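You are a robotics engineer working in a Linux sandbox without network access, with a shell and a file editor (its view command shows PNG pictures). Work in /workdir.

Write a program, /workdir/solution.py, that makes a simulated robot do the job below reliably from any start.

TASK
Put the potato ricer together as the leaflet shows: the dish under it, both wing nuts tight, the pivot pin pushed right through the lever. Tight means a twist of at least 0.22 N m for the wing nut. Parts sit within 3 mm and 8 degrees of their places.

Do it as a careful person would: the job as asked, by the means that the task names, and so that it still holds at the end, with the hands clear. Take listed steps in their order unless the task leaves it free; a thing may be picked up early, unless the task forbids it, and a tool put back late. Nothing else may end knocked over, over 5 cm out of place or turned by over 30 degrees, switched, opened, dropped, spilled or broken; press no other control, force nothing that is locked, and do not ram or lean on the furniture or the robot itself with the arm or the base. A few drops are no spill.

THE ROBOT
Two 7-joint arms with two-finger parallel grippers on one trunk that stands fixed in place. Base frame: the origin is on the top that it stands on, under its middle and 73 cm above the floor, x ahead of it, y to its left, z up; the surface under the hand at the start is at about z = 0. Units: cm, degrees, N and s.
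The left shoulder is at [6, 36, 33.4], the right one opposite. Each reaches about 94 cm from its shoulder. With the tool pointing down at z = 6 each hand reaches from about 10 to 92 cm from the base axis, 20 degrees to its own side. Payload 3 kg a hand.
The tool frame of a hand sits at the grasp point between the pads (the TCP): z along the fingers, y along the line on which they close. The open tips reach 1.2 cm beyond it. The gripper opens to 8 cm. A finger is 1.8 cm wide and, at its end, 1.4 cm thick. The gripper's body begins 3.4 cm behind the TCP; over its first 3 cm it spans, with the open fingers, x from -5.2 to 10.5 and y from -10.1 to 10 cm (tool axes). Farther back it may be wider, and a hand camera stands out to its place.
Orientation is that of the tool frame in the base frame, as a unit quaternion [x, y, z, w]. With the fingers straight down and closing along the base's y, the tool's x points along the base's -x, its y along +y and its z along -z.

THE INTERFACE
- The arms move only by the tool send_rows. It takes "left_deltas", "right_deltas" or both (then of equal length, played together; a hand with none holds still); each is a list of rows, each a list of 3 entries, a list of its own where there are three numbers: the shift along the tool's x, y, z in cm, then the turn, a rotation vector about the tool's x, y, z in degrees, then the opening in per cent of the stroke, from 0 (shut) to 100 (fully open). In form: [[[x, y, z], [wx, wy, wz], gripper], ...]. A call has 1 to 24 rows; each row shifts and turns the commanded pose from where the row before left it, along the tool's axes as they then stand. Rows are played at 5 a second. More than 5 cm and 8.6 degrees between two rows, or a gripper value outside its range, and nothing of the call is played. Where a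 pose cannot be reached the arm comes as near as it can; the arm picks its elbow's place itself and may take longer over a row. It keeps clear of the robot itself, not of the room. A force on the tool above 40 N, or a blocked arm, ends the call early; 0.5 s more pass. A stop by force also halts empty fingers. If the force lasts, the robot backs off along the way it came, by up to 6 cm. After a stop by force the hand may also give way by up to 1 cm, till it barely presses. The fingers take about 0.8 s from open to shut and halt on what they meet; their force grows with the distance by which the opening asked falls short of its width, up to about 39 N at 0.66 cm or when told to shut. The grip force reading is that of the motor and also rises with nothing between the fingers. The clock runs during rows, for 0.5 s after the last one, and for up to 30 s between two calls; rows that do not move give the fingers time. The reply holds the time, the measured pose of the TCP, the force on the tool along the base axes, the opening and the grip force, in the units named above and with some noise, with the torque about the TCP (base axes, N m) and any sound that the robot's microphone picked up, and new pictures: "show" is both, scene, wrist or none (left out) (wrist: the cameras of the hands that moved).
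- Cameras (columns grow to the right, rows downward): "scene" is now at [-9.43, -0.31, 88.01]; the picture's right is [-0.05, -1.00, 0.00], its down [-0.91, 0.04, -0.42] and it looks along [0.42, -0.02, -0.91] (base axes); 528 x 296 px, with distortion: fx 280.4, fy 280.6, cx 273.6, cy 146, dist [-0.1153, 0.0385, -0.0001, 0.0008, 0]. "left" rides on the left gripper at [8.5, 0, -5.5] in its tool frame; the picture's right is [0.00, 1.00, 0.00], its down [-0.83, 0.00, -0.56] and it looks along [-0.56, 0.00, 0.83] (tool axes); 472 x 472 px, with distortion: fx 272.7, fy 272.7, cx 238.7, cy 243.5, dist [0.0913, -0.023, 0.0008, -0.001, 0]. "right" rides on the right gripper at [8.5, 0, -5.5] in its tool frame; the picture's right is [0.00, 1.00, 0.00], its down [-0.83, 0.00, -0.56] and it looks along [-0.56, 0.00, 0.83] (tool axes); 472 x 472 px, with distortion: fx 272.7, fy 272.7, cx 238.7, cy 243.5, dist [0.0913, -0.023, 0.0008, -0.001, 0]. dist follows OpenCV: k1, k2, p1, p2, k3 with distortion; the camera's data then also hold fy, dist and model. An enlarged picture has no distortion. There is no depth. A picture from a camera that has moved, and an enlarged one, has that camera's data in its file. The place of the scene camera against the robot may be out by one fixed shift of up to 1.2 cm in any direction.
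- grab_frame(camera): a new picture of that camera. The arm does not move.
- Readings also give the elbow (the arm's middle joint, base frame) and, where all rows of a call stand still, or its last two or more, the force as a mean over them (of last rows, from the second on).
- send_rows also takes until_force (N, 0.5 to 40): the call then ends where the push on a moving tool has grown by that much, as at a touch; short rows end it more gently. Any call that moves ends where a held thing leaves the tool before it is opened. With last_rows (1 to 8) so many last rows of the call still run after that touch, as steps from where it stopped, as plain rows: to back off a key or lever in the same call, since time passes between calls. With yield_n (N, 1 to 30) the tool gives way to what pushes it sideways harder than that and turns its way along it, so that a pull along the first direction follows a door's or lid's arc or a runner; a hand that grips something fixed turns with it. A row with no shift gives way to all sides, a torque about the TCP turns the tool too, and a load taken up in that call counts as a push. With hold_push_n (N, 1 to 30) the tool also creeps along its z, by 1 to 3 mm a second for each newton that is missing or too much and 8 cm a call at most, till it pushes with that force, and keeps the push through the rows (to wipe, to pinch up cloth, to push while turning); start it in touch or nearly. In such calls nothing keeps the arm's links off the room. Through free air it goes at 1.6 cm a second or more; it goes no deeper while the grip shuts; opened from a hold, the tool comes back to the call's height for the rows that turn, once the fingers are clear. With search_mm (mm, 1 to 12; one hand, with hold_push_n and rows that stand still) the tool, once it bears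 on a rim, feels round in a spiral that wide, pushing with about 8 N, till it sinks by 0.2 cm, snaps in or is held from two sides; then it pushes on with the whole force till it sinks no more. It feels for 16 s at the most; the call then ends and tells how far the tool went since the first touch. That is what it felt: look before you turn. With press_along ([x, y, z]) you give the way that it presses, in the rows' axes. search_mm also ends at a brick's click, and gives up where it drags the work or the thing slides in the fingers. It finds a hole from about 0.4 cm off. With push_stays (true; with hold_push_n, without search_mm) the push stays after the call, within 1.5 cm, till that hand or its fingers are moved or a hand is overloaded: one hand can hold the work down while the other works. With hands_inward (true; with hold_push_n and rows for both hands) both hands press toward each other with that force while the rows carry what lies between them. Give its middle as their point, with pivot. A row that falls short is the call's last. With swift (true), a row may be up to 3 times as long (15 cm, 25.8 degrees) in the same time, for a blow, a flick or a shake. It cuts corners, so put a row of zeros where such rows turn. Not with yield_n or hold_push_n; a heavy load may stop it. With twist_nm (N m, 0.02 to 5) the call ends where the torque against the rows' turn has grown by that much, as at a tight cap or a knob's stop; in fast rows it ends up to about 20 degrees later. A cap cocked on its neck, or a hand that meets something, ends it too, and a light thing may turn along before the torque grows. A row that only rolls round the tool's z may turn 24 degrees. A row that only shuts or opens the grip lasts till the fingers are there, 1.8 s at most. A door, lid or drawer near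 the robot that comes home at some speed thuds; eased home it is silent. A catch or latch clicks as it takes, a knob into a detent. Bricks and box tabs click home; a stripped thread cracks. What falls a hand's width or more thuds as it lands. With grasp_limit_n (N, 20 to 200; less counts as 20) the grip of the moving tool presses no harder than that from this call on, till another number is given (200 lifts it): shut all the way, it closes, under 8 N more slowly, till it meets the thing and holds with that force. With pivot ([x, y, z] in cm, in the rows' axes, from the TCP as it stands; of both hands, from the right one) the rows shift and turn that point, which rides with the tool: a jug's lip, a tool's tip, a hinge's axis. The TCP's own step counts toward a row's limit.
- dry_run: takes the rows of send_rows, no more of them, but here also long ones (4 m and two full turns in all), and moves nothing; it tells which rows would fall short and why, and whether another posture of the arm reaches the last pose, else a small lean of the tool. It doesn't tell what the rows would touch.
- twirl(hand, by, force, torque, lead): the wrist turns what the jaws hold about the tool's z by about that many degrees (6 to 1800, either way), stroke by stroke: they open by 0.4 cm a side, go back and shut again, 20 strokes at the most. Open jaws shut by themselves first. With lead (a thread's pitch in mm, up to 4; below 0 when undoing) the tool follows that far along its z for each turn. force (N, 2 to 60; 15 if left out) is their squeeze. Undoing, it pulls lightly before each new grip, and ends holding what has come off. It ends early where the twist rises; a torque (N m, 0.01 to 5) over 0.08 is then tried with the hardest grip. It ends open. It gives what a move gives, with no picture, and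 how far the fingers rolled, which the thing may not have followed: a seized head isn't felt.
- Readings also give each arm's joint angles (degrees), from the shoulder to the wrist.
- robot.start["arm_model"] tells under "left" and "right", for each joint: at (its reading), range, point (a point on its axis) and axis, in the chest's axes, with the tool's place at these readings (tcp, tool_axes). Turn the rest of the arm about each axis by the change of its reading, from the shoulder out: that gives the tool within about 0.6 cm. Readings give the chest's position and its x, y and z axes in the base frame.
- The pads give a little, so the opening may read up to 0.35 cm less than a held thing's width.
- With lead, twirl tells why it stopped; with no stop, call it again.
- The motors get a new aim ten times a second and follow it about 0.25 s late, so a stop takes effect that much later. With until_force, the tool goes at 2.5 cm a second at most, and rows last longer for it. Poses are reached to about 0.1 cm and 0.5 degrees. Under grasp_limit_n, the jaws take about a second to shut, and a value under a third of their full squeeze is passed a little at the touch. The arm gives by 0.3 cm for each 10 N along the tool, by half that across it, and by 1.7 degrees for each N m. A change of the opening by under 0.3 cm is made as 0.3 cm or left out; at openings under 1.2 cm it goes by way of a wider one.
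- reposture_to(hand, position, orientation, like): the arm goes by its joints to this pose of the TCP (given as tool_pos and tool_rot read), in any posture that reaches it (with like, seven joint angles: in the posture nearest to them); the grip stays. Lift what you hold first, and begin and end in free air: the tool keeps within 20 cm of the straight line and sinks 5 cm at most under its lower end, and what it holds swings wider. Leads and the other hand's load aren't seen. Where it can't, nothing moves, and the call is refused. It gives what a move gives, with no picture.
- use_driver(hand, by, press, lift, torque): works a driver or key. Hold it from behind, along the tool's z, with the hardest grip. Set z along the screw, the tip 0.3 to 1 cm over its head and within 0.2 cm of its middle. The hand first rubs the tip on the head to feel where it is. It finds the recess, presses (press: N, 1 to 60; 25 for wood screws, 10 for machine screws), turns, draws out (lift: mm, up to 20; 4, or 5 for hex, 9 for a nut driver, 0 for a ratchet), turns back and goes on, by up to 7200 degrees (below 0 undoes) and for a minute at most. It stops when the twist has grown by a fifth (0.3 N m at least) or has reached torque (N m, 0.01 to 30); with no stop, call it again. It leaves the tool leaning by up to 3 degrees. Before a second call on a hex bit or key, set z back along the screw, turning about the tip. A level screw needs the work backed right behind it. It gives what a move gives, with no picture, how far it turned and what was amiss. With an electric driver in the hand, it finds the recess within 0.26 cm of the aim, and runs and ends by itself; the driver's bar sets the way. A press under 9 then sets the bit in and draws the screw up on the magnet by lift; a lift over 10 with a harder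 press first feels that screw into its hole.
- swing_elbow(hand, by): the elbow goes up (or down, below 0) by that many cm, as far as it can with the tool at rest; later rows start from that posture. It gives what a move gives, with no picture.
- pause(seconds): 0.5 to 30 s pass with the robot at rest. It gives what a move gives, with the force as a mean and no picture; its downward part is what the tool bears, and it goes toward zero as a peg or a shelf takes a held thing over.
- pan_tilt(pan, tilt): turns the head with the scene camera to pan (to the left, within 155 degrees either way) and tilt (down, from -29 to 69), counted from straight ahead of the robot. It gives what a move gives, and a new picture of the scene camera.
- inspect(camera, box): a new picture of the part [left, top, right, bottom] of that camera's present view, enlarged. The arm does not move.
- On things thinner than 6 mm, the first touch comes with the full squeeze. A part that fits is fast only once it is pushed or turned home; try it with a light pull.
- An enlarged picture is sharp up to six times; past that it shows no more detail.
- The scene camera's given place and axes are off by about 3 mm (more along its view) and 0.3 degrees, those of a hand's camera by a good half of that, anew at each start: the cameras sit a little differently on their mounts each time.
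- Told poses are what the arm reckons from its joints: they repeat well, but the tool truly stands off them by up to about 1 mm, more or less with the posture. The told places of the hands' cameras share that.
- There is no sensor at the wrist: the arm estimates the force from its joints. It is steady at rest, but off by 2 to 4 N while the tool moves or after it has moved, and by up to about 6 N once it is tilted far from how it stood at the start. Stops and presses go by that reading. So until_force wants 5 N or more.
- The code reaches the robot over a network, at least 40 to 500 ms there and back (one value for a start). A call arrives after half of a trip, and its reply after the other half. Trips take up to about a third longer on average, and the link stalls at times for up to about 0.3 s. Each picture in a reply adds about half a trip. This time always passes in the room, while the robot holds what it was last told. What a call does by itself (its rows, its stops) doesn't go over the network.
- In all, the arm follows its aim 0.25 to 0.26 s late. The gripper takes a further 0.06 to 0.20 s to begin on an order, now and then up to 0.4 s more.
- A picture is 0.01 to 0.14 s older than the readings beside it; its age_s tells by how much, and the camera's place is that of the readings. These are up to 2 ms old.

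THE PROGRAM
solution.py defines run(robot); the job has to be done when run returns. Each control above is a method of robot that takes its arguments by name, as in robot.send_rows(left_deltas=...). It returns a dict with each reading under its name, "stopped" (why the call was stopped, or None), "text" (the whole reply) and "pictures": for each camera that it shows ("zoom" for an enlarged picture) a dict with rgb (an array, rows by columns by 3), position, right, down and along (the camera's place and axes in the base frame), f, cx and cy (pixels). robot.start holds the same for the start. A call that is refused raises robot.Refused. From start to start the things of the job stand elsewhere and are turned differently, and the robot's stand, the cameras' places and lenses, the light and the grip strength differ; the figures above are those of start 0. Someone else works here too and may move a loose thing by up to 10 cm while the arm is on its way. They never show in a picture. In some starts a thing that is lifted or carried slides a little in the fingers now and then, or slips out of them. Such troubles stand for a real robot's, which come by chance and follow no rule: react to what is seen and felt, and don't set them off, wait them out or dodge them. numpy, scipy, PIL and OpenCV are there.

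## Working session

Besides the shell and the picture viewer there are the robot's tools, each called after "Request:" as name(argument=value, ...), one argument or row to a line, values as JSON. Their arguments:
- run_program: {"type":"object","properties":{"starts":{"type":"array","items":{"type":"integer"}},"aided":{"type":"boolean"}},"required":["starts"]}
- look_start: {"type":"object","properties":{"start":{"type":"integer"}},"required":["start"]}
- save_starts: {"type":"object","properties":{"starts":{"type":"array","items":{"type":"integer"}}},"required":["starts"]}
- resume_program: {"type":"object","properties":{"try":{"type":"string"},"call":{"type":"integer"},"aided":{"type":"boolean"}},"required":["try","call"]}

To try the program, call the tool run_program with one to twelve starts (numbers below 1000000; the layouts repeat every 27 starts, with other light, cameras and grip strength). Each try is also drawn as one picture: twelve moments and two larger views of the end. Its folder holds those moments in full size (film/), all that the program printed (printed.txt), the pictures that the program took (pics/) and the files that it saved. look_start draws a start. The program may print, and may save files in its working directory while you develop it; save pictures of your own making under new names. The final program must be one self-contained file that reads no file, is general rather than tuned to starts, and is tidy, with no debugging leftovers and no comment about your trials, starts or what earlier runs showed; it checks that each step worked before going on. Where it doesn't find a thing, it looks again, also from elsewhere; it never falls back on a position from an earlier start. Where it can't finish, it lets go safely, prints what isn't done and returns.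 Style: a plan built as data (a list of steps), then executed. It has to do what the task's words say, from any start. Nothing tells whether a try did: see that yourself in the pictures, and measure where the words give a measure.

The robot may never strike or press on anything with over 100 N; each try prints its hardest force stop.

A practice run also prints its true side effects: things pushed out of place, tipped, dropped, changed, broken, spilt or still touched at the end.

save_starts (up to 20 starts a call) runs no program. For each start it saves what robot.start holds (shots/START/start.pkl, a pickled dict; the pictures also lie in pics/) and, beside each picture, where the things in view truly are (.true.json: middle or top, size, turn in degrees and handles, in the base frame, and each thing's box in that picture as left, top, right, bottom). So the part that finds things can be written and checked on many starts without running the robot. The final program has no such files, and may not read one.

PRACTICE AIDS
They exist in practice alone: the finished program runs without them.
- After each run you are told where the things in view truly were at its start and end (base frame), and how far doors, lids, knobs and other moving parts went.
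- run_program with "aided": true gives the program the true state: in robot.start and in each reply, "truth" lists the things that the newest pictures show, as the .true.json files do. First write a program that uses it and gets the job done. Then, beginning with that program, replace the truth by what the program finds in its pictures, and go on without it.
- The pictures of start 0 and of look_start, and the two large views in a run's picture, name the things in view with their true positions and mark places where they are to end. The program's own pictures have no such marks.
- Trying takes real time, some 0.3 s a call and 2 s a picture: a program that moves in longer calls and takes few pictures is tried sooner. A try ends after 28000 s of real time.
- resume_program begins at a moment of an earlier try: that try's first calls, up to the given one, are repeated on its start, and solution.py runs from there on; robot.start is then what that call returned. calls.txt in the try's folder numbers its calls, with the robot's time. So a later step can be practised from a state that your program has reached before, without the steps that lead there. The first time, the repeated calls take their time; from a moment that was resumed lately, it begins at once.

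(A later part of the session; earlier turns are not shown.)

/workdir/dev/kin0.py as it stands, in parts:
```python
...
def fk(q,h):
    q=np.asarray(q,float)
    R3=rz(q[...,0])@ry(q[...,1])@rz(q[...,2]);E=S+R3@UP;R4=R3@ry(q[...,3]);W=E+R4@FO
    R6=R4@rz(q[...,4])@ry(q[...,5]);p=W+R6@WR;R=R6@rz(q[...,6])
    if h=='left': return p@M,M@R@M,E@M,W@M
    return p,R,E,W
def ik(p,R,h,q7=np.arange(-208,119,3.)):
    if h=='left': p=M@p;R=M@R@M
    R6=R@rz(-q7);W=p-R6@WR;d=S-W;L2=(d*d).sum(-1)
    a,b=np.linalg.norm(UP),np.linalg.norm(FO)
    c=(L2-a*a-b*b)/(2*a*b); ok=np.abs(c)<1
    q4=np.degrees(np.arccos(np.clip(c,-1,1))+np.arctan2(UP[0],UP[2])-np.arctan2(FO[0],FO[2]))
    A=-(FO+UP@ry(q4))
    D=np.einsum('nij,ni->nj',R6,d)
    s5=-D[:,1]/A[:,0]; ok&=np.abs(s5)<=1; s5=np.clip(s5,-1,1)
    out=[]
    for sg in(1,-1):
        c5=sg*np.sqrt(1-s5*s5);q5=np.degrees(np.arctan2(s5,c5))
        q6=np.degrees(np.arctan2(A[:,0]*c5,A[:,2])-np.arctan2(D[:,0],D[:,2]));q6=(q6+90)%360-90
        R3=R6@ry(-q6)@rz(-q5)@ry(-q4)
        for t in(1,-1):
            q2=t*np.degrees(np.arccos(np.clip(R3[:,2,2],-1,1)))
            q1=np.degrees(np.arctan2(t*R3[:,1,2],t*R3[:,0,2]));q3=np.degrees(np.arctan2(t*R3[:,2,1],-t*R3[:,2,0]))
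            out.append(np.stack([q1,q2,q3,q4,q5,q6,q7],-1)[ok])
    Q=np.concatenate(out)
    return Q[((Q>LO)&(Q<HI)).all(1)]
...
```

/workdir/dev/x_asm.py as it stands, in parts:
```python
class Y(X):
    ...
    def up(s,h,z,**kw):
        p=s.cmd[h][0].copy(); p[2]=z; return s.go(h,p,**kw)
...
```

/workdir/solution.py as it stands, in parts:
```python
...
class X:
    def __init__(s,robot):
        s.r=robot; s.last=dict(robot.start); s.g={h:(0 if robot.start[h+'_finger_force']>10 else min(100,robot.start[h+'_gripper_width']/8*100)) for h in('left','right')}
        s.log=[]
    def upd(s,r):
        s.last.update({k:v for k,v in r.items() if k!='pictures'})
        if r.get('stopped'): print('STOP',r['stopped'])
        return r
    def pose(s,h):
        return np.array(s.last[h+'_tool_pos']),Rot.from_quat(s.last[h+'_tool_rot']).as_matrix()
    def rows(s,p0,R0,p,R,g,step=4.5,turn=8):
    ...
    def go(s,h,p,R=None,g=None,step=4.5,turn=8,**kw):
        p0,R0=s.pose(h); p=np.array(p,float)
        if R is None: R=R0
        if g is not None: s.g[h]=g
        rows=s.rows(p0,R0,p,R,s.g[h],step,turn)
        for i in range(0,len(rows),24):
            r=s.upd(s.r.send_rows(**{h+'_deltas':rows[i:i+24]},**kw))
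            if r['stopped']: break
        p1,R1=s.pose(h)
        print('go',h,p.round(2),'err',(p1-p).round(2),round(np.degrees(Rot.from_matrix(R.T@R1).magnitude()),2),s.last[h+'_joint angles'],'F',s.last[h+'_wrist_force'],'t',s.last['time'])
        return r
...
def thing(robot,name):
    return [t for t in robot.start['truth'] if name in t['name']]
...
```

```bash
mkdir -p /workdir/dev/src && cd /workdir/dev/src && cat > a_geometry.py <<'E'
"""Assemble the potato ricer. Lengths are in cm, angles in degrees, poses are 4 x 4 matrices."""
import itertools

import cv2
import numpy as np
from scipy.spatial import cKDTree
from scipy.spatial.transform import Rotation

X, Y, Z = np.eye(3)


class Trouble(Exception):
    """A step did not go as planned."""


# ---------------------------------------------------------------- poses

def rotation(axis, degrees):
    """Rotation matrices about one axis, for an angle or an array of angles."""
    angle = np.radians(degrees)[..., None, None]
    cross = np.cross(np.eye(3), axis)
    return np.eye(3) + np.sin(angle) * cross + (1 - np.cos(angle)) * (cross @ cross)


def frame(position=(0, 0, 0), axes=np.eye(3)):
    pose = np.eye(4)
    pose[:3, :3], pose[:3, 3] = axes, position
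    return pose


def shift(x=0.0, y=0.0, z=0.0):
    return frame((x, y, z))


def turn(axis, degrees):
    return frame(axes=rotation(axis, degrees))


def flat(x, y, yaw=0.0, z=0.0):
    """An upright pose."""
    return frame((x, y, z), rotation(Z, yaw))


def twist(step):
    """The pose for a shift and a rotation vector."""
    return frame(step[:3], Rotation.from_rotvec(step[3:], degrees=True).as_matrix())


def untwist(pose):
    return np.r_[pose[:3, 3], Rotation.from_matrix(pose[:3, :3]).as_rotvec(degrees=True)]


def inverse(pose):
    return frame(-pose[:3, :3].T @ pose[:3, 3], pose[:3, :3].T)


def carry(pose, points):
    return points @ pose[:3, :3].T + pose[:3, 3]


def yaw_of(pose):
    return np.degrees(np.arctan2(pose[1, 0], pose[0, 0]))


def tilt_of(pose):
    return np.degrees(np.arccos(np.clip(pose[2, 2], -1, 1)))


def length(vectors):
    return np.linalg.norm(vectors, axis=-1)


def unit(vectors):
    return vectors / np.maximum(length(vectors), 1e-9)[..., None]


def apart(first, second):
    """Distance and angle between two poses."""
    step = untwist(inverse(first) @ second)
    return length(step[:3]), length(step[3:])


def between(first, second, share):
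    return first @ twist(untwist(inverse(first) @ second) * share)


def spaced(low, high, step):
    """The middles of equal pieces, each no longer than step."""
    count = max(1, int(np.ceil(abs(high - low) / step)))
    return low + (np.arange(count) + 0.5) * (high - low) / count


def grid(*ranges):
    return np.stack(np.meshgrid(*ranges, indexing="ij"), -1).reshape(-1, len(ranges))


def segment(start, end, step):
    """Points along a straight edge, each with the edge's direction."""
    start, end = np.asarray(start, float), np.asarray(end, float)
    size = max(length(end - start), 1e-9)
    points = start + spaced(0, size, step)[:, None] * (end - start) / size
    return np.hstack([points, np.broadcast_to((end - start) / size, points.shape)])


def circle(radius, height, step):
    angle = spaced(0, 2 * np.pi, min(step / radius, 0.5))
    cos, sin, zero = np.cos(angle), np.sin(angle), 0 * angle
    return np.stack([radius * cos, radius * sin, zero + height, -sin, cos, zero], -1)


def clip_rays(start, way, normals, limits):
    """The stretch of each ray start + t * way, t in 0..1, that lies behind all the planes."""
    rate = way @ normals.T
    rate = np.where(np.abs(rate) < 1e-9, 1e-9, rate)
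    cut = (limits - start @ normals.T) / rate
    return (np.where(rate < 0, cut, 0).max(-1).clip(0), np.where(rate > 0, cut, 1).min(-1).clip(None, 1))


# ---------------------------------------------------------------- shapes

class Prism:
    """A convex outline, counter-clockwise, drawn out along z."""

    def __init__(self, outline, bottom, top, paint, pose=np.eye(4)):
        self.corners = np.array(outline, float)
        self.bottom, self.top, self.paint, self.pose = bottom, top, paint, pose
        sides = unit(np.roll(self.corners, -1, 0) - self.corners)
        walls = np.c_[sides[:, 1], -sides[:, 0], 0 * sides[:, 0]]
        self.normals = np.vstack([walls, Z, -Z])
        self.limits = np.r_[(walls[:, :2] * self.corners).sum(1), top, -bottom]

    def edges(self, eye, step):
        found = []
        for (x, y), (u, v) in zip(self.corners, np.roll(self.corners, -1, 0)):
            found += [segment((x, y, z), (u, v, z), step) for z in (self.bottom, self.top)]
            found.append(segment((x, y, self.bottom), (x, y, self.top), step))
        return np.vstack(found)

    def hit(self, start, way, grow):
        first, last = clip_rays(start, way, self.normals, self.limits + grow)
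        return first <= last

    def skin(self, step):
        low, high = self.corners.min(0), self.corners.max(0)
        cap = grid(spaced(low[0], high[0], step), spaced(low[1], high[1], step), [self.top])
        rim = self.edges(None, step)[:, :3]
        rim = rim[rim[:, 2] == self.top]
        walls = [rim - Z * drop for drop in spaced(0, self.top - self.bottom, step)]
        return np.vstack([cap[self.hit(cap, 0 * cap, 0.01)], rim] + walls)


class Tube:
    """A cylinder about z, hollow if it has an inner radius, widening by flare for each cm up."""

    def __init__(self, inner, outer, bottom, top, paint, pose=np.eye(4), flare=0.0):
        self.inner, self.outer, self.bottom, self.top = inner, outer, bottom, top
        self.paint, self.pose, self.flare = paint, pose, flare

    def widening(self, z):
        return self.flare * (z - self.bottom)

    def edges(self, eye, step):
        found = [circle(radius + self.widening(z), z, step)
                 for radius in {self.inner, self.outer} - {0} for z in (self.bottom, self.top)]
        share = (self.outer + self.widening(eye[2])) / max(length(eye[:2]), 1e-6)
        for side in (-1, 1) if abs(share) < 1 else ():
            angle = np.arctan2(eye[1], eye[0]) + side * np.arccos(share)
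            ray = np.array([np.cos(angle), np.sin(angle), 0])
            ends = [ray * (self.outer + self.widening(z)) + Z * z for z in (self.bottom, self.top)]
            found.append(segment(*ends, step))
        return np.vstack(found)

    def hit(self, start, way, grow):
        first, last = clip_rays(start, way, np.array([Z, -Z]), np.array([self.top, -self.bottom]) + grow)
        nearest = -(start * way)[:, :2].sum(1) / np.maximum((way[:, :2] ** 2).sum(1), 1e-9)
        points = start + np.array([first, last, np.clip(nearest, first, last)])[..., None] * way
        radius = length(points[..., :2]) - self.widening(points[..., 2])
        return ((first <= last) & (radius.min(0) <= self.outer + grow)
                & (radius.max(0) >= (self.inner - grow if self.inner else 0)))

    def skin(self, step):
        rings = [(self.outer + self.widening(z), z) for z in spaced(self.bottom, self.top, step)]
        rings += [(radius + self.widening(self.top), self.top) for radius in spaced(self.inner, self.outer, step)]
        return np.vstack([circle(radius, z, step)[:, :3] for radius, z in rings])


def block(xs, ys, zs, paint=None, pose=np.eye(4)):
    return Prism([(xs[0], ys[0]), (xs[1], ys[0]), (xs[1], ys[1]), (xs[0], ys[1])], *zs, paint, pose)


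def octagon(width, bottom, top, paint, pose=np.eye(4)):
    angle = np.radians(22.5 + 45 * np.arange(8))
    return Prism(np.c_[np.cos(angle), np.sin(angle)] * width / 2 / np.cos(angle[0]), bottom, top, paint, pose)


def touches(shapes, start, way, grow):
    """Which of the rays start + t * way, t in 0..1, meet one of the shapes, grown by grow."""
    met = np.zeros(len(start), bool)
    for shape in shapes:
        met |= shape.hit(carry(inverse(shape.pose), start), way @ shape.pose[:3, :3], grow)
    return met


class Model:
    """The shapes of a part in its own frame, and the rims of its holes as (radius, pose)."""

    def __init__(self, shapes, holes=(), symmetry=1):
        self.shapes, self.holes, self.symmetry = shapes, holes, symmetry
        self.cloud = np.vstack([carry(shape.pose, shape.skin(0.7)) for shape in shapes])
        self.low, self.high = self.cloud.min(0), self.cloud.max(0)
        self.radius = length(self.cloud[:, :2]).max()

    def edges(self, eye, step):
        """Points and directions of the edges that can be seen from eye."""
        found = [(pose, circle(radius, 0, step), ()) for radius, pose in self.holes]
        found += [(shape.pose, shape.edges(carry(inverse(shape.pose), eye), step),
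                   [other for other in self.shapes if other is not shape]) for shape in self.shapes]
        points, directions = [], []
        for pose, edge, others in found:
            where = carry(pose, edge[:, :3])
            bare = ~touches(others, where, 0 * where, 0.015)
            points.append(where[bare])
            directions.append(edge[bare, 3:] @ pose[:3, :3].T)
        points, directions = np.vstack(points), np.vstack(directions)
        seen = ~touches(self.shapes, points, eye - points, -0.02)
        return points[seen], directions[seen]

E
cat > b_models.py <<'E'

# ---------------------------------------------------------------- the kit

POST = 7.0
SHOULDER_HEIGHT = 15.8
STUD_HEIGHT = 18.4
PIVOT = np.array([0.0, 5.0, 3.6])
ALONG_X = turn(Y, 90)
POSTS = [shift(-POST), shift(POST)]

MODELS = {
    "stand": Model(
        [block((-9.5, 9.5), (-5.75, 5.75), (0, 1.5), "red"), Tube(3.9, 4.3, 1.5, 1.9, "red")]
        + [Tube(0, 0.6, 1.5, SHOULDER_HEIGHT, "steel", post) for post in POSTS]
        + [Tube(0, 0.4, SHOULDER_HEIGHT, STUD_HEIGHT, "steel", post) for post in POSTS], symmetry=2),
    "dish": Model([Tube(3.45, 3.85, 0, 4.3, "blue", flare=0.267), Tube(0, 3.8, 0, 0.4, "blue")], symmetry=0),
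    "spacer": Model([Tube(0.68, 1.18, 0, 5.5, "black")], symmetry=0),
    "cradle": Model(
        [Tube(4.1, 4.8, 0, 1, "red"), Tube(3.3, 4.2, 0, 0.3, "red")]
        + [Tube(0.68, 1.4, 0, 1, "red", post) for post in POSTS]
        + [block(xs, (-0.8, 0.8), (0, 1), "red") for xs in ((-6, -4.6), (4.6, 6))], symmetry=2),
    "sieve": Model([Tube(3.7, 4.0, 0, 2, "steel"), Tube(0, 3.9, 0, 0.2, "steel")], symmetry=0),
    "barrel": Model([Tube(3.35, 3.65, 0, 6, "steel")], symmetry=0),
    "plunger": Model([Tube(0, 3.25, 0, 1, "white"), Tube(0, 0.6, 1, 10.9, "steel")], symmetry=0),
    "bridge": Model(
        [block((-8.5, 8.5), (-1.3, 1.3), (0, 1), "red"), block((-1.15, 1.15), (-5.7, 6.0), (0, 1), "red"),
         block((-1.15, 1.15), (-5.7, -4.5), (1, 4.8), "red"), block((-1.15, 1.15), (4, 6.3), (1, 4.8), "red")],
        [(0.68, shift(z=1))] + [(0.48, post @ shift(z=1)) for post in POSTS]),
    "nut": Model(
        [Tube(0.43, 0.92, 0, 1, "steel")]
        + [block(xs, (-0.25, 0.25), (0.4, 2), "steel") for xs in ((-1.8, -0.7), (0.7, 1.8))], symmetry=2),
    "lever": Model([block((-1.25, 1.25), (-9.95, -3.3), (0, 1.8), "black"),
                    block((-0.4, 0.4), (-3.3, 9.95), (0, 1.8), "steel")]),
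    "pin": Model([octagon(2, 0, 2.2, "brass", shift(z=1) @ ALONG_X),
                  Tube(0, 0.39, -2.4, 0, "steel", shift(z=1) @ ALONG_X)]),
    "leaflet": Model([block((-21, 21), (0, 30.5), (0, 0.3), "white", turn(X, 60))]),
}

E
cat > c_arm.py <<'E'

# ---------------------------------------------------------------- the arms' geometry

SIDES = ("left", "right")
MIRROR = {"left": np.array([1.0, -1.0, 1.0]), "right": np.ones(3)}
SHOULDER = np.array([6.0, -36.0, 33.4])
UPPER_ARM = np.array([8.25, 0, 31.6])
FOREARM = np.array([-8.25, 0, 38.4])
WRIST = np.array([-8.8, 0, 20.7])
JOINT_LOW = np.array([-164, -99, -164, 6, -164, -33, -209.0])
JOINT_HIGH = np.array([164, 99, 164, 174, 164, 179, 119.0])
FULL_OPENING = 8.0
DOWN = turn(Y, 180)
MOUNT = frame((8.5, 0, -5.5), np.array([[0, 1, 0], [-0.8268, 0, -0.5625], [-0.5625, 0, 0.8268]]).T)

# Balls that cover each link, as (x, y, z, radius) in the link's frame.
LINK_BALLS = [np.array(balls, float) for balls in (
    [(0, 0, -30, 10), (0, 0, -21, 7.5), (0, 0, -11, 7.5), (0, -6.5, -2, 7), (0, 6.5, -2, 7)],
    [(0, -3, 8, 7), (0, 3, 8, 7), (0, 0, 17, 6.5)],
    [(-5, -2, -7, 7), (-5, 2, -7, 7), (0, -5.5, 0, 6.5), (0, 5.5, 0, 6.5)],
    [(-6, -2, 5, 7), (-6, 2, 5, 7), (-8.25, 0, 14, 6.5)],
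    [(0, -2, -17, 6.5), (0, 2, -17, 6.5), (0, -6, -9, 5.5), (0, 6, -9, 5.5), (0, -7, 0, 5.5), (0, 7, 0, 5.5)],
    [(0, 0, 0, 6), (-8.8, 0, -2, 6), (-8.8, 0, 5, 5.5)],
    [(0, -6, -7, 5.5), (0, 6, -7, 5.5), (0, 0, -7, 6), (8.5, 0, -7, 3), (0, -3.5, -1, 4), (0, 3.5, -1, 4)])]
BALL_RADII = np.vstack(LINK_BALLS)[:, 3]
COLUMN, LIMB, FOREARM_BALLS = slice(0, 8), slice(8, -6), slice(15, -6)
HAND_BOXES = [((-2.1, 2.1), (-10.2, 10.2), (-5, -3.4)), ((-3.2, 3.2), (-10.3, 10.3), (-10.5, -5)),
              ((-5.3, 0), (-1.8, 1.8), (-8, -4.3)), ((7.6, 10.9), (-1.5, 1.5), (-8.2, -4.7)),
              ((3, 8.5), (-1.2, 1.2), (-10, -6.3)), ((-4.5, 4.5), (-4.5, 4.5), (-17, -10.5)),
              ((-2.5, 2.5), (-10, 10), (-15.7, -11.3))]
FINGER_BOXES = [(0.95, 1.45, (-0.7, 1.2)), (1.05, 2.0, (-1.5, -0.7)), (1.1, 2.7, (-3.4, -1.5))]
MAST = np.array([(0, 0, 0, 5), (-4, 0, 6, 4), (4, 0, 6, 4), (-4, 0, 11, 4), (4, 0, 11, 4)]
                + [(0, 0, z, 3) for z in range(15, 80, 3)] + [(-4, 0, 88, 11)], float)


def finger_boxes(opening):
    return [((-half, half), sorted((side * opening / 2, side * (opening / 2 + thick))), zs)
            for side in (-1, 1) for half, thick, zs in FINGER_BOXES]


def link_frames(joints):
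    """Origins and axes of the seven links of a right arm; the last is the tool frame."""
    axes = list(itertools.accumulate(
        (rotation(axis, joints[..., index]) for index, axis in enumerate((Z, Y, Z, Y, Z, Y, Z))), np.matmul))
    elbow = SHOULDER + axes[2] @ UPPER_ARM
    wrist = elbow + axes[3] @ FOREARM
    shoulder = np.broadcast_to(SHOULDER, elbow.shape)
    return [shoulder, shoulder, elbow, elbow, wrist, wrist, wrist + axes[5] @ WRIST], axes


def mirrored(side, pose):
    signs = np.r_[MIRROR[side], 1]
    return pose * signs * signs[:, None]


def tool_pose(side, joints):
    origins, axes = link_frames(joints)
    return mirrored(side, frame(origins[-1], axes[-1]))


def ball_centres(side, joints):
    return MIRROR[side] * np.concatenate(
        [origin[..., None, :] + balls[:, :3] @ np.swapaxes(axes, -1, -2)
         for origin, axes, balls in zip(*link_frames(joints), LINK_BALLS)], -2)


def joint_margin(joints):
    return np.minimum(joints - JOINT_LOW, JOINT_HIGH - joints).min(-1)


def postures(side, pose, rolls=np.arange(-207.0, 119, 3)):
    """All the postures that reach a pose, sampled over the angle of the last joint."""
    pose = mirrored(side, pose)
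    hand = pose[:3, :3] @ rotation(Z, -rolls)
    span = np.einsum("nij,ni->nj", hand, SHOULDER - pose[:3, 3] + hand @ WRIST)
    upper, fore = length(UPPER_ARM), length(FOREARM)
    cosine = (length(span) ** 2 - upper ** 2 - fore ** 2) / (2 * upper * fore)
    bend = np.degrees(np.arccos(cosine.clip(-1, 1)) + np.arctan2(UPPER_ARM[0], UPPER_ARM[2])
                      - np.arctan2(FOREARM[0], FOREARM[2]))
    back = -(FOREARM + UPPER_ARM @ rotation(Y, bend))
    sine = -span[:, 1] / back[:, 0]
    possible = (np.abs(cosine) < 1) & (np.abs(sine) <= 1)
    found = []
    for flip, lean in itertools.product((1, -1), repeat=2):
        cos = flip * np.sqrt(1 - sine.clip(-1, 1) ** 2)
        spin = np.degrees(np.arctan2(sine, cos))
        pitch = np.degrees(np.arctan2(back[:, 0] * cos, back[:, 2]) - np.arctan2(span[:, 0], span[:, 2]))
        pitch = (pitch + 90) % 360 - 90
        arm = hand @ rotation(Y, -pitch) @ rotation(Z, -spin) @ rotation(Y, -bend)
        first = np.degrees([np.arctan2(lean * arm[:, 1, 2], lean * arm[:, 0, 2]),
                            lean * np.arccos(arm[:, 2, 2].clip(-1, 1)),
                            np.arctan2(lean * arm[:, 2, 1], -lean * arm[:, 2, 0])])
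        found.append(np.c_[first.T, bend, spin, pitch, rolls][possible])
    found = np.vstack(found)
    return found[joint_margin(found) > 0]

E
cd /workdir; cat > dev/t1.py <<'E'
exec(open('dev/src/a_geometry.py').read()+open('dev/src/b_models.py').read()+open('dev/src/c_arm.py').read())
np.set_printoptions(precision=1,suppress=True,linewidth=200)
import sys,time; sys.path.insert(0,'dev'); import kin0
q=np.array([22.5, 10.8, 6.2, 110.2, -1.3, 59.1, 29.3]); T=tool_pose('left',q); print(T,kin0.fk(q,'left')[0])
t=time.time();Q=postures('left',T);print(time.time()-t,len(Q),Q[np.abs(Q-q).max(1).argmin()])
for k,m in MODELS.items():
    t=time.time();e=m.edges(np.array([10,5,30.]),.2);print(k,len(m.cloud),len(e[0]),round(time.time()-t,4))
# rest postures
best=[]
for x in(5,10,15):
  for y in(-42,-47,-52):
    for z in (48,54):
      for yaw in range(-180,180,30):
        for pitch in (0,15,30):
          T=flat(x,y,yaw,z)@DOWN@turn(Y,pitch); C=T@MOUNT
          aim=C[:3,3]-C[:3,2]*C[2,3]/C[2,2]
          if length(aim[:2]-[20,-60])>14: continue
          Q=postures('right',T)
          for q in Q[joint_margin(Q)>15]:
            best.append((abs(q[0]-25)/3+abs(q[4])/5+abs(q[6]+20)/10+abs(q[2])/8,x,y,z,yaw,pitch,q,aim,C[:3,3],link_frames(q)[0][2]))
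best.sort(key=lambda b:b[0])
seen=set()
for b in best:
    if b[1:6] in seen: continue
    seen.add(b[1:6]); print(round(b[0],1),*b[1:])
    if len(seen)>15: break
E
python3 dev/t1.py
```

```text
[[-1.  -0.  -0.  58.8]
 [-0.   1.  -0.   7.5]
 [ 0.  -0.  -1.  29.5]
 [ 0.  -0.   0.   1. ]] [58.8  7.5 29.5]
0.0008242130279541016 52 [ 18.1  10.9  10.8 110.2  -2.3  59.1  30. ]
stand 1614 1022 0.0057
dish 480 303 0.0009
spacer 117 136 0.0003
cradle 469 721 0.0048
sieve 301 316 0.0009
barrel 329 381 0.0003
plunger 357 269 0.0007
bridge 688 632 0.0022
nut 91 153 0.0011
lever 358 370 0.0008
pin 154 144 0.0008
leaflet 3104 728 0.0005
7.4 15 -47 54 30 30 [ 24.4 -64.5 -13.4 131.6 -25.7 140.1 -24. ] [ 15. -47.   0.] [ 11.  -49.3  63. ] [-16.  -48.1  54.2]
7.4 15 -47 48 30 30 [ 24.6 -70.4 -15.7 142.6 -26.2 135.2 -21. ] [ 14.7 -47.2   0. ] [ 11.  -49.3  57. ] [-17.7 -49.3  51.5]
8.5 5 -47 54 0 15 [ 23.1 -83.9 -13.8 130.2 -14.5 146.8  12. ] [ 19.7 -47.    0. ] [ -1.8 -47.   61.5] [-21.4 -49.8  44.7]
8.6 10 -47 54 0 15 [ 24.7 -78.4 -16.4 130.5 -16.1 140.5  12. ] [ 24.7 -47.    0. ] [  3.2 -47.   61.5] [-19.7 -50.4  47.5]
9.0 15 -47 54 0 30 [ 24.4 -62.5 -21.7 127.5 -15.9 141.7   9. ] [ 15. -47.   0.] [ 10.4 -47.   63. ] [-15.  -48.9  54.8]
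9.8 10 -52 54 30 30 [ 25.2 -73.4 -15.8 132.2 -34.1 147.1 -30. ] [ 10. -52.   0.] [  6.  -54.3  63. ] [-18.4 -50.   50. ]
9.9 10 -42 54 -30 15 [ 25.3 -80.2 -15.2 132.6  -4.2 136.2  51. ] [ 22.7 -49.3   0. ] [  4.1 -38.6  61.5] [-20.  -50.7  46.6]
10.0 10 -52 48 30 30 [ 24.6 -80.6 -18.3 143.1 -34.7 143.5 -27. ] [  9.7 -52.2   0. ] [  6.  -54.3  57. ] [-20.1 -50.8  46.3]
10.2 15 -52 54 30 30 [ 25.  -65.9 -18.5 130.5 -34.2 140.5 -30. ] [ 15. -52.   0.] [ 11.  -54.3  63. ] [-16.1 -49.2  53.4]
10.3 10 -52 54 0 15 [ 25.5 -78.8 -21.  127.7 -24.3 142.3   6. ] [ 24.7 -52.    0. ] [  3.2 -52.   61.5] [-19.4 -51.4  47.1]
10.4 5 -52 54 0 15 [ 22.  -83.6 -18.3 127.6 -24.1 147.8   3. ] [ 19.7 -52.    0. ] [ -1.8 -52.   61.5] [-21.3 -49.8  44.7]
10.5 15 -42 54 -30 15 [ 25.5 -73.4 -17.5 132.   -6.6 130.1  48. ] [ 27.7 -49.3   0. ] [  9.1 -38.6  61.5] [-18.2 -50.3  49.9]
10.6 15 -52 48 30 30 [ 24.3 -71.9 -21.1 141.2 -35.  135.9 -27. ] [ 14.7 -52.2   0. ] [ 11.  -54.3  57. ] [-18.  -50.1  50.5]
10.6 15 -52 54 0 15 [ 23.9 -71.3 -23.4 127.2 -24.9 134.9   3. ] [ 29.7 -52.    0. ] [  8.2 -52.   61.5] [-17.8 -50.1  50.7]
10.6 10 -52 54 0 30 [ 23.4 -69.8 -23.9 126.9 -24.  148.6   3. ] [ 10. -52.   0.] [  5.4 -52.   63. ] [-17.5 -49.8  51.4]
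10.6 15 -52 54 0 30 [ 25.5 -62.9 -26.6 124.8 -24.  143.1   3. ] [ 15. -52.   0.] [ 10.4 -52.   63. ] [-14.7 -50.   54.4]
```

```bash
cd /workdir; ls runs/017_start11/pics | head -5; ls runs/006_start7/pics | head; df -h . | tail -1; cd dev/src; cat > d_space.py <<'E'

# ---------------------------------------------------------------- room to move

REST = np.array([25.0, -78, -18, 132, -6, 135, 45])
HAND_MARGIN = 0.35
ARM_MARGIN = 1.5
ROUTE_MARGIN = 3.0
JOINT_MARGIN = 7.0
WALL_BEHIND_LEAFLET = 18.0


class Thing:
    """A part of the kit, and where it was last seen or put."""

    def __init__(self, name, pose):
        self.name, self.model, self.pose = name, MODELS[name], pose
        self.fitted = False

    def cloud(self):
        return carry(self.pose, self.model.cloud)

    def variants(self, step=15):
        """The turns about its own axis that leave the part as it is."""
        return [turn(Z, angle) for angle in range(0, 360, 360 // self.model.symmetry if self.model.symmetry else step)]


class Room:
    """What is known of the table and of the arms."""

    def __init__(self):
        self.things = []
        self.clutter = np.zeros((0, 3))
        self.joints = {}

    def named(self, name):
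        return [thing for thing in self.things if thing.name == name]

    def wall_gap(self, points):
        """The wall is taken to stand close behind the leaflet."""
        gaps = [WALL_BEHIND_LEAFLET - carry(inverse(leaflet.pose), points)[..., 1]
                for leaflet in self.named("leaflet")]
        return gaps[0] if gaps else np.full(points.shape[:-1], np.inf)

    def robot_balls(self, sides=SIDES):
        return np.vstack([MAST] + [np.c_[ball_centres(side, self.joints[side]), BALL_RADII] for side in sides])


def other(side):
    return SIDES[1 - SIDES.index(side)]


def ball_gap(centres, radii, others, other_radii):
    return (length(centres[..., :, None, :] - others[..., None, :, :]) - radii[:, None] - other_radii).min((-1, -2))


def box_gap(boxes, points):
    """Distance from each point to the nearest of some axis-parallel boxes."""
    boxes = np.array(boxes)
    return length(np.maximum(boxes[..., 0] - points[:, None], points[:, None] - boxes[..., 1]).clip(0)).min(1)


class Space:
    """The room that one arm has while the other one rests, or stays where it is."""

    def __init__(self, room, side, skip=(), other_rests=True):
        self.room, self.side = room, side
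        self.points = np.vstack([room.clutter, MAST[:1, :3]]
                                + [thing.cloud() for thing in room.things if thing not in skip])
        self.tree = cKDTree(self.points)
        joints = REST if other_rests else room.joints[other(side)]
        self.balls = np.vstack([MAST, np.c_[ball_centres(other(side), joints), BALL_RADII]])

    def point_gap(self, points):
        """Distance of points from the table, the wall and the things."""
        things = self.tree.query(points, distance_upper_bound=16)[0]
        return np.minimum(things, np.minimum(points[..., 2], self.room.wall_gap(points)))

    def hand_gap(self, pose, opening):
        boxes = HAND_BOXES + finger_boxes(opening)
        corners = carry(pose, np.array([list(itertools.product(*box)) for box in boxes]).reshape(-1, 3))
        near = self.points[self.tree.query_ball_point(carry(pose, -6 * Z), 19)]
        robot = box_gap(boxes, carry(inverse(pose), self.balls[:, :3])) - self.balls[:, 3]
        return min(box_gap(boxes, carry(inverse(pose), near)).min(initial=5), robot.min() - 1,
                   corners[:, 2].min() + HAND_MARGIN, self.room.wall_gap(corners).min())

    def arm_gap(self, joints, whole=False):
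        """Room left in each posture for the arm, or for the whole of arm and hand."""
        centres = ball_centres(self.side, joints)
        free, far = (slice(8, None), slice(15, None)) if whole else (LIMB, FOREARM_BALLS)
        room = (self.point_gap(centres[..., free, :]) - BALL_RADII[free]).min(-1)
        robot = ball_gap(centres[..., free, :], BALL_RADII[free], self.balls[:, :3], self.balls[:, 3])
        own = ball_gap(centres[..., far, :], BALL_RADII[far], centres[..., COLUMN, :], BALL_RADII[COLUMN])
        return np.minimum(room, np.minimum(robot, own + ARM_MARGIN))

    def own_hand_gap(self, pose, joints):
        """Room between the hand and its own arm's column, in each posture."""
        column = carry(inverse(pose), ball_centres(self.side, joints)[:, COLUMN].reshape(-1, 3))
        return (box_gap(HAND_BOXES, column).reshape(len(joints), -1) - BALL_RADII[COLUMN]).min(1)

    def follow(self, poses, opening, near=None):
        """The best postures in which to go through poses in straight lines: (cost, postures), or None."""
        chain, margin, gap = [], np.inf, np.inf
        for pose in poses:
            found = postures(self.side, pose)
            found = found[joint_margin(found) > JOINT_MARGIN]
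            if not len(found):
                return None
            if chain:
                jumps = length(chain[-1][:, None] - found)
                found = found[jumps.argmin(1)]
                size, angle = apart(poses[len(chain) - 1], pose)
                margin = np.where(jumps.min(1) < 20 + 5 * size + 1.5 * angle, margin, 0)
            chain.append(found)
            margin = np.minimum(margin, joint_margin(found))
        hand = min(self.hand_gap(pose, opening) for pose in poses)
        if hand < HAND_MARGIN:
            return None
        for pose, found in zip(poses, chain):
            gap = np.minimum(gap, np.minimum(self.arm_gap(found), self.own_hand_gap(pose, found)))
        first = chain[0]
        elbow = link_frames(first)[0][2][:, 2]
        cost = (np.clip(30 - margin, 0, None) ** 2 / 25 + np.clip(6 - gap, 0, None) ** 2 / 2
                + np.clip(52 - elbow, 0, None) / 2 + np.abs(first[:, [0, 2, 4]]).sum(1) / 30
                + 4 * np.clip(1.5 - hand, 0, None) ** 2)
        if near is not None:
            cost = cost + np.abs(first - near).max(1) / 30
        cost = np.where((margin > JOINT_MARGIN) & (gap > ARM_MARGIN), cost, np.inf)
        best = cost.argmin()
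        return (cost[best], [found[best] for found in chain]) if np.isfinite(cost[best]) else None

    def sweep_gap(self, joints, load):
        """Room left in each posture for the arm, the hand and the points of what it holds."""
        gap = self.arm_gap(joints, whole=True)
        if len(load):
            origins, axes = link_frames(joints)
            local = load * MIRROR[self.side]
            held = (origins[-1][:, None] + local @ np.swapaxes(axes[-1], 1, 2)) * MIRROR[self.side]
            column = ball_centres(self.side, joints)[:, COLUMN]
            none = np.zeros(len(load))
            gap = np.minimum.reduce([gap, self.point_gap(held).min(1), ball_gap(held, none, column, BALL_RADII[COLUMN]),
                                     ball_gap(held, none, self.balls[:, :3], self.balls[:, 3])])
        return gap

    def leg_is_clear(self, start, end, load):
        """Whether the joints can go straight from start to end, the tool staying near its own straight line."""
        travel = np.abs(end - start).max()
        share = np.linspace(0, 1, 3 + int(travel / 5))
        joints = start + share[:, None] * (end - start)
        tool = link_frames(joints)[0][-1]
        straying = length(tool - tool[0] - share[:, None] * (tool[-1] - tool[0])).max()
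        if straying > 16 or tool[:, 2].min() < min(tool[0, 2], tool[-1, 2]) - 3.5:
            return False
        gap = self.sweep_gap(joints, load)
        wanted = np.minimum(ROUTE_MARGIN, np.minimum(gap[0] + share * travel / 15,
                                                     gap[-1] + (1 - share) * travel / 15) - 0.3)
        return bool((gap >= wanted).all())

    def waypoints(self, start, end, load):
        """Postures in free air that lie roughly between two others."""
        found = [REST]
        base = SHOULDER * MIRROR[self.side]
        for share, rise, pull in itertools.product((0, 0.33, 0.67, 1), (0, 10, 20), (0, 0.4, 0.8)):
            joints = start + share * (end - start)
            pose = tool_pose(self.side, joints)
            out = (pose[:3, 3] - base) * (1, 1, 0)
            options = postures(self.side, frame(unit(out) * (45 - length(out)) * pull + rise * Z) @ pose)
            options = options[joint_margin(options) > JOINT_MARGIN]
            if len(options):
                found.append(options[length(options - joints).argmin()])
        found += [joints + share * (REST - joints) for joints in (start, end, (start + end) / 2) for share in (0.3, 0.6)]
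        found = np.array(found)
        return found[self.sweep_gap(found, load) > ROUTE_MARGIN]

    def route(self, start, end, load):
        """The postures by way of which the arm gets to end with the least travel."""
        nodes = np.vstack([start, end, self.waypoints(start, end, load)])
        price = np.abs(nodes[:, None] - nodes).max(-1) + 40
        checked = set()
        while True:
            cost, paths = price[0].copy(), [[0, node] for node in range(len(nodes))]
            for _ in range(3):
                through = cost[:, None] + price
                paths = [paths[via] + [node] if through[via, node] < cost[node] else paths[node]
                         for node, via in enumerate(through.argmin(0))]
                cost = np.minimum(cost, through.min(0))
            if not np.isfinite(cost[1]):
                raise Trouble(f"no free way for the {self.side} arm")
            for leg in zip(paths[1], paths[1][1:]):
                if leg not in checked and not self.leg_is_clear(*nodes[list(leg)], load):
                    price[leg] = np.inf
                    break
                checked.add(leg)
            else:
                return nodes[paths[1][1:]]

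E
cat > e_view.py <<'E'

# ---------------------------------------------------------------- pictures

class View:
    """A picture with its camera."""

    def __init__(self, picture, pose=None):
        self.rgb = picture["rgb"].astype(np.float32)
        self.pose = frame(picture["position"], np.array([picture[key] for key in ("right", "down", "along")]).T)
        if pose is not None:
            self.pose = pose
        self.focus = np.array([picture["f"], picture.get("fy", picture["f"])])
        self.centre = np.array([picture["cx"], picture["cy"]])
        self.distortion = picture.get("dist", (0, 0, 0, 0, 0))
        self.size = np.array(self.rgb.shape[1::-1])

    @property
    def eye(self):
        return self.pose[:3, 3]

    def project(self, points):
        local = (points - self.eye) @ self.pose[:3, :3]
        x, y = np.moveaxis(local[..., :2] / np.maximum(local[..., 2:], 1e-3), -1, 0)
        k1, k2, p1, p2, _ = self.distortion
        square = np.minimum(x * x + y * y, 2.5)
        swell = 1 + k1 * square + k2 * square ** 2
        return self.centre + self.focus * np.stack([x * swell + 2 * p1 * x * y + p2 * (square + 2 * x * x),
                                                    y * swell + 2 * p2 * x * y + p1 * (square + 2 * y * y)], -1)

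    def inside(self, pixels, border=2):
        return ((pixels >= border) & (pixels <= self.size - 1 - border)).all(-1)

E
cat > g_robot.py <<'E'

# ---------------------------------------------------------------- the robot

class Body:
    """The link to the robot, with its latest readings."""

    def __init__(self, robot, room):
        self.robot, self.room = robot, room
        self.readings = {}
        self.note(robot.start)
        self.lenses = dict(robot.start["pictures"])

    def note(self, reply):
        self.readings.update(reply)
        self.room.joints = {side: np.array(self.readings[side + "_joint angles"]) for side in SIDES}

    def call(self, control, **arguments):
        try:
            reply = getattr(self.robot, control)(**arguments)
        except self.robot.Refused as refusal:
            raise Trouble(f"{control} was refused: {refusal}") from refusal
        self.note(reply)
        return reply

    def zoom(self, camera, pixels):
        """An enlarged picture of the part of a camera's view that holds these pixels."""
        size = np.array(self.lenses[camera]["rgb"].shape[1::-1])
        low, high = pixels.min(0).clip(0, size), pixels.max(0).clip(0, size)
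        span = size * np.clip(((high - low) / size).max(), 1 / 6, 1)
        corner = np.clip((low + high - span) / 2, 0, size - span)
        box = np.r_[corner, corner + span].round().astype(int).tolist()
        return self.call("inspect", camera=camera, box=box)["pictures"]["zoom"]


class Arm:
    """One arm with its gripper and camera."""

    def __init__(self, body, side):
        self.body, self.room, self.side = body, body.room, side
        self.opening = FULL_OPENING
        self.mount = MOUNT
        self.held, self.hold = None, None

    def reading(self, name):
        return self.body.readings[f"{self.side}_{name}"]

    @property
    def pose(self):
        return frame(self.reading("tool_pos"), Rotation.from_quat(self.reading("tool_rot")).as_matrix())

    @property
    def joints(self):
        return self.room.joints[self.side]

    @property
    def width(self):
        return self.reading("gripper_width")

    def row(self, step=np.zeros(6)):
        return [step[:3].tolist(), step[3:].tolist(), 100 * float(self.opening) / FULL_OPENING]

    def rows(self, start, end, stride):
        size, angle = apart(start, end)
        count = max(1, int(np.ceil(max(size / stride, angle / 8))))
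        poses = [between(start, end, index / count) for index in range(count + 1)]
        return [self.row(untwist(inverse(first) @ second)) for first, second in zip(poses, poses[1:])]

    def send(self, rows, **options):
        """Play rows; tells whether they were stopped."""
        for first in range(0, len(rows), 24):
            reply = self.body.call("send_rows", **{self.side + "_deltas": rows[first:first + 24]}, **options)
            if reply["stopped"]:
                break
        if self.held:
            self.held.pose = self.pose @ self.hold
        return bool(reply["stopped"])

    def attempt(self, *goals, stride=4.0, **options):
        """Go through goals in straight lines; tells whether the tool got there unhindered."""
        poses = [self.pose, *goals]
        stopped = self.send([row for leg in zip(poses, poses[1:]) for row in self.rows(*leg, stride)], **options)
        size, angle = apart(self.pose, goals[-1])
        return not stopped and size < 0.4 and angle < 2.5

    def move(self, *goals, **options):
        if not self.attempt(*goals, **options):
            raise Trouble(f"the {self.side} hand was held up")

    def grip(self, opening, **options):
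        self.opening = opening
        self.send([self.row()], **options)

    def swing(self, joints):
        """Go to a posture through free air."""
        load = carry(self.hold, self.held.model.cloud[::8]) if self.held else np.zeros((0, 3))
        if np.abs(joints - self.joints).max() < 1:
            return
        space = Space(self.room, self.side, [self.held], other_rests=False)
        for posture in space.route(self.joints, joints, load):
            pose = tool_pose(self.side, posture)
            reply = self.body.call("reposture_to", hand=self.side, position=pose[:3, 3].tolist(), like=posture.tolist(),
                                   orientation=Rotation.from_matrix(pose[:3, :3]).as_quat().tolist())
            if self.held:
                self.held.pose = self.pose @ self.hold
            if reply["stopped"] or apart(self.pose, pose)[0] > 1.5:
                raise Trouble(f"the {self.side} arm was held up")

    def look(self, points):
        """A picture by the hand's camera, enlarged to these points."""
        wide = View(self.body.lenses[self.side], self.pose @ self.mount)
        picture = self.body.zoom(self.side, wide.project(points))
        return View(picture, wide.pose)

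E
cd /workdir; cat > dev/rec.py <<'E'

# ==== DEV ONLY ====
import pickle, time as _time, traceback
np.set_printoptions(precision=2, suppress=True, linewidth=200)
NAMES={'ricer stand':'stand','mash dish':'dish','spacer tube':'spacer','ricer cradle':'cradle','ricing sieve':'sieve','ricer barrel':'barrel','ricer plunger':'plunger','ricer bridge':'bridge','ricer lever':'lever','pivot pin':'pin','wing nut':'nut','ricer leaflet':'leaflet'}
def true_pose(t):
    n=NAMES[t['name']]; c=t['centre']; P=flat(c[0],c[1],t['yaw'],t['foot_top_z'][0])
    return P@{'bridge':shift(0,-0.3),'pin':shift(0.1),'leaflet':turn(Z,0)@shift(0,-9.65)}.get(n,np.eye(4))
class Rec:
    def __init__(s,robot):
        s.r=robot; s.start=robot.start; s.Refused=robot.Refused; s.log=[]; s.truth=[]; s.add('start',{},robot.start); s.tag=''
    def add(s,name,kw,r):
        e={k:v for k,v in r.items() if k!='pictures'}
        e['pictures']={c:{k:(cv2.imencode('.png',v)[1] if k=='rgb' else v) for k,v in p.items()} for c,p in (r.get('pictures') or {}).items()}
        s.log.append((name,kw,e,getattr(s,'tag','')))
        for t in r.get('truth') or []:
            if t['name'] not in NAMES: continue
            same=[u for u in s.truth if u['name']==t['name']]
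            if t['name'] in('spacer tube','wing nut'):
                same.sort(key=lambda u:length(np.subtract(u['centre'],t['centre'])))
                if len(same)<2 and same and length(np.subtract(same[0]['centre'],t['centre']))>1: same=[]
            if same: s.truth.remove(same[0])
            s.truth.append(t)
    def __getattr__(s,name):
        def f(**kw):
            try: r=getattr(s.r,name)(**kw)
            except s.Refused as e:
                s.log.append((name,kw,{'refused':str(e)},s.tag)); print('   #%d REFUSED'%(len(s.log)-1),name,e); raise
            s.add(name,kw,r)
            odd=[l for l in r.get('text','').split('\n') if not l.startswith(('left_','right_','chest','head pan','time','right joints','left joints','stops so far','taken','stopped in')) and l.strip()]
            if r.get('stopped') or odd: print('   #%d'%(len(s.log)-1),name,(r.get('stopped') or '')[:90],'|'.join(odd)[:200])
            return r
        return f
    def save(s): pickle.dump(s.log,open('log.pkl','wb'))
E
cat > dev/d1.py <<'E'
def sync(rec,room):
    room.things=[Thing(NAMES[t['name']],true_pose(t)) for t in rec.truth]
def run(robot):
    rec=Rec(robot)
    try: work(rec)
    except Exception: traceback.print_exc(file=__import__('sys').stdout)
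    rec.save()
def work(rec):
    room=Room(); body=Body(rec,room); arms={s:Arm(body,s) for s in SIDES}
    for s,a in arms.items():
        out=(a.pose[:3,3]-SHOULDER*MIRROR[s])*(1,1,0)
        up=shift(z=40-a.pose[2,3])@a.pose
        a.move(up,frame(unit(out)*min(0,45-length(out)))@up)
    for s in sorted(SIDES,key=lambda s:abs(arms[s].pose[1,3])): arms[s].swing(REST); print(s,arms[s].joints,body.readings['time'])
    body.lenses['scene']=body.call('pan_tilt',pan=0,tilt=64)['pictures']['scene']
    wide=View(body.lenses['scene'])
    pix=wide.project(grid([-6,70],[-85,85],[0]));lo=pix.min(0).clip(0);hi=np.minimum(pix.max(0),wide.size);lo[1]=max(0,wide.project(np.array([72,0,28.]))[1])
    span=wide.size*wide.focus[0]/850
    rec.tag='scene'
    nx,ny=np.ceil((hi-lo)/span/0.95).astype(int)
    for x in np.linspace(lo[0],hi[0]-span[0],nx):
        for y in np.linspace(lo[1],hi[1]-span[1],ny): body.zoom('scene',np.array([[x,y],[x,y]+span]))
    print('tiles',nx,ny,body.readings['time']); sync(rec,room)
    for s,a in arms.items():
        sg=MIRROR[s][1]; sp=Space(room,s); target=np.array([16,-58*sg,0.]); best=None
        for yaw in range(0,360,30):
          for az in (0,-30,30,-60,-90):
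            for back in (12,20):
              eye=target+[back*np.cos(np.radians(az)),sg*back*np.sin(np.radians(az)),42]
              al=unit(target-eye); r=unit(np.cross(al,rotation(Z,yaw)@X)); T=frame(eye,np.array([r,np.cross(al,r),al]).T)@inverse(MOUNT)
              f=sp.follow([T],8,REST)
              if f and (best is None or f[0]<best[0]): best=f+(yaw,az,back)
        if not best: print('no lookout',s); continue
        print('lookout',s,best); a.swing(best[1][0]); rec.tag='lookout'
        for dx,dy in grid([-1,1],[-1,1]): body.zoom(s,np.array([[236,236],[236+dx*190,236+dy*190]])-np.array([dx,dy])*6)
        a.swing(REST); sync(rec,room)
    for t in room.things: print(t.name,t.pose[:2,3],round(yaw_of(t.pose)))
    for s,a in arms.items():
        for t in sorted(room.things,key=lambda t:t.pose[1,3]):
            if t.name=='leaflet': continue
            d={k:length(t.pose[:2,3]-(SHOULDER*MIRROR[k])[:2]) for k in SIDES}
            if min(d,key=lambda k:abs(d[k]-52))!=s: continue
            sp=Space(room,s); h=t.model.high[2]+(4 if t.name=='stand' else 9); opts=[]
            for yaw in range(0,360,30):
                T=flat(*t.pose[:2,3],yaw,max(h,13))@DOWN; f=sp.follow([T],5,a.joints)
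                if f: opts.append((f[0],yaw,f[1][0]))
            if not opts: print('no look',t.name,s); continue
            opts.sort(key=lambda o:o[0]); use=[opts[0]]+[o for o in opts if abs((o[1]-opts[0][1]+180)%360-180)>=90][:1]
            for c,yaw,q in use:
                t0=body.readings['time']
                try: a.swing(q)
                except Trouble as e: print('TROUBLE',t.name,e); continue
                rec.tag=t.name; pts=t.cloud(); a.look(np.vstack([pts+[1,1,0],pts-[1,1,0],pts+[1,-1,0],pts-[1,-1,0]]))
                print('look',s,t.name,round(c,1),yaw,q.round(),(a.joints-q).round(),round(body.readings['time']-t0,1))
        a.swing(REST)
E
cat > dev/build.sh <<'E'
cd /workdir; cat dev/src/*.py "$@" > solution.py; python3 -m py_compile solution.py && wc -l solution.py
E
cat > dev/fake.py <<'E'
"""kinematic stand-in for the robot, for planner tests"""
import pickle,json,glob,numpy as np
def load(): 
    G={}; exec(compile(open('/workdir/solution.py').read(),'solution.py','exec'),G); return G
class Refused(Exception): pass
class Fake:
    Refused=Refused
    def __init__(s,G,n):
        s.G=G; s.start=pickle.load(open(f'/workdir/shots/{n}/start.pkl','rb')); T={}
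        for f in sorted(glob.glob(f'/workdir/shots/{n}/pics/*.true.json')):
            for t in json.load(open(f))['things']: T[(t['name'],tuple(t['centre']))]=t
        s.start['truth']=list(T.values()); s.q={h:np.array(s.start[h+'_joint angles']) for h in('left','right')}; s.t=0; s.w={'left':8,'right':8}
    def reply(s):
        r=dict(time=s.t,stopped=None,text='',pictures={'zoom':s.start['pictures']['left'],'scene':s.start['pictures']['scene']})
        for h,q in s.q.items():
            T=s.G['tool_pose'](h,q); r.update({h+'_tool_pos':T[:3,3].tolist(),h+'_tool_rot':s.G['Rotation'].from_matrix(T[:3,:3]).as_quat().tolist(),h+'_joint angles':q.tolist(),h+'_gripper_width':s.w[h]})
        return r
    def send_rows(s,**kw):
        for h in s.q:
            T=s.G['tool_pose'](h,s.q[h])
            for row in kw.get(h+'_deltas',[]):
                T=T@s.G['twist'](np.r_[row[0],row[1]]); Q=s.G['postures'](h,T,s.q[h][6]+np.arange(-30,30,.25)); s.t+=.2; s.w[h]=row[2]*.08
                if len(Q): s.q[h]=Q[np.linalg.norm(Q-s.q[h],axis=1).argmin()]
        s.t+=.8; return s.reply()
    def reposture_to(s,hand,like,**kw):
        s.t+=1+np.abs(s.q[hand]-like).max()/40; s.q[hand]=np.array(like); return s.reply()
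    def __getattr__(s,n): return lambda **kw:s.reply()
E
bash dev/build.sh dev/rec.py dev/d1.py; cd tmp; time python3 - <<'E'
import sys; sys.path.insert(0,'/workdir/dev')
from fake import *
G=load()
for n in (0,11): print('====',n); G['run'](Fake(G,n))
E
```

```text
097_right.json
097_right.png
099_right.json
099_right.png
102_right.json
000_left.json
000_left.png
000_right.json
000_right.png
000_scene.json
000_scene.png
003_left.json
003_left.png
004_zoom.json
004_zoom.png
/dev/vda        252G  1.6G   80G   2% /
790 solution.py
==== 0
left [ 25. -78. -18. 132.  -6. 135.  45.] 6.412142377943432
right [ 25. -78. -18. 132.  -6. 135.  45.] 9.0132809702728
tiles 4 3 9.0132809702728
no lookout left
lookout right (np.float64(3.0121744289822887), [array([ -6.12, -27.76, -29.48, 139.26,  -4.52,  95.35,  66.  ])], 90, 30, 20)
stand [ 26.8 -16.4] -37
dish [15.9 -2.1] -45
spacer [4.1 7.5] -63
spacer [13.2  9.7] -33
cradle [24.3 13.8] -34
sieve [34.8  0.4] -61
barrel [45.5 -5.1] -43
plunger [ 55.5 -16.3] -49
bridge [ 42.25 -31.56] -57
lever [ 62.2 -38.8] -66
pin [ 51.56 -24.08] -54
nut [ 5.  13.8] -20
nut [ 63.8 -19.3] -51
leaflet [52.5  -2.04] -44
look left stand 5.3 0 [ 65.  10.   4. 122.  -1.  47.  69.] [0. 0. 0. 0. 0. 0. 0.] 6.3
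look left stand 5.3 270 [ 65.  10.   4. 122.  -1.  47. -21.] [0. 0. 0. 0. 0. 0. 0.] 3.2
TROUBLE dish no free way for the left arm
look left dish 13.8 300 [-24.  18.  93. 155. -38.  31.  42.] [0. 0. 0. 0. 0. 0. 0.] 4.7
look right lever 3.4 300 [ -2.  20.  -0. 125.   0.  35.  57.] [0. 0. 0. 0. 0. 0. 0.] 3.5
look right lever 3.4 30 [ -2.  20.  -0. 125.   0.  35. -33.] [0. 0. 0. 0. 0. 0. 0.] 3.2
look right bridge 15.3 60 [  3.  -8.   4. 163.   1.  25. -54.] [0. 0. 0. 0. 0. 0. 0.] 1.9
look right bridge 16.4 330 [  3.  -8.   4. 163.   1.  25.  36.] [0. 0. 0. 0. 0. 0. 0.] 3.2
look right pin 1.1 330 [ 13.   8.   2. 143.  -0.  29.  45.] [0. 0. 0. 0. 0. 0. 0.] 1.5
look right pin 3.2 60 [ 13.   8.   2. 143.  -0.  29. -45.] [0. 0. 0. 0. 0. 0. 0.] 4.2
look right nut 1.5 60 [ 12.  25.   4. 116.  -3.  39. -42.] [0. 0. 0. 0. 0. 0. 0.] 2.9
look right nut 3.5 150 [  12.   25.    4.  116.   -3.   39. -132.] [0. 0. 0. 0. 0. 0. 0.] 4.2
look right plunger 1.4 150 [   7.    8.   15.  130.   -3.   42. -126.] [0. 0. 0. 0. 0. 0. 0.] 1.4
look right plunger 4.0 60 [  7.   8.  15. 130.  -3.  42. -36.] [0. 0. 0. 0. 0. 0. 0.] 3.2
look right barrel 1.9 90 [ 20.  10.  18. 137.  -6.  34. -48.] [0. 0. 0. 0. 0. 0. 0.] 1.3
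look right barrel 3.8 0 [ 33.   9.   5. 137.  -1.  33.  39.] [0. 0. 0. 0. 0. 0. 0.] 3.2
look right sieve 2.3 30 [ 39.   8.  12. 144.  -3.  28.  24.] [0. 0. 0. 0. 0. 0. 0.] 1.4
look right sieve 5.3 120 [ 39.   8.  12. 144.  -3.  28. -66.] [0. 0. 0. 0. 0. 0. 0.] 3.2
no look spacer right
look right spacer 9.5 120 [ -5.  54.  85. 139. -68.  61.   6.] [0. 0. 0. 0. 0. 0. 0.] 5.0
look right spacer 9.5 240 [  -5.   54.   85.  139.  -68.   61. -114.] [0. 0. 0. 0. 0. 0. 0.] 5.0
look right cradle 4.6 180 [ 22.  24.  47. 130. -29.  37. -90.] [0. 0. 0. 0. 0. 0. 0.] 3.6
look right cradle 5.5 270 [  22.   24.   47.  130.  -29.   37. -180.] [0. 0. 0. 0. 0. 0. 0.] 3.2
no look nut rightTraceback (most recent call last):
  File "<stdin>", line 4, in <module>
  File "solution.py", line 742, in run
    rec.save()
    ~~~~~~~~^^
  File "solution.py", line 735, in save
    def save(s): pickle.dump(s.log,open('log.pkl','wb'))
                 ~~~~~~~~~~~^^^^^^^^^^^^^^^^^^^^^^^^^^^^
AttributeError: Can't get local object 'Rec.__getattr__.<locals>.f'

real	0m3.717s
user	0m3.689s
sys	0m0.144s
```

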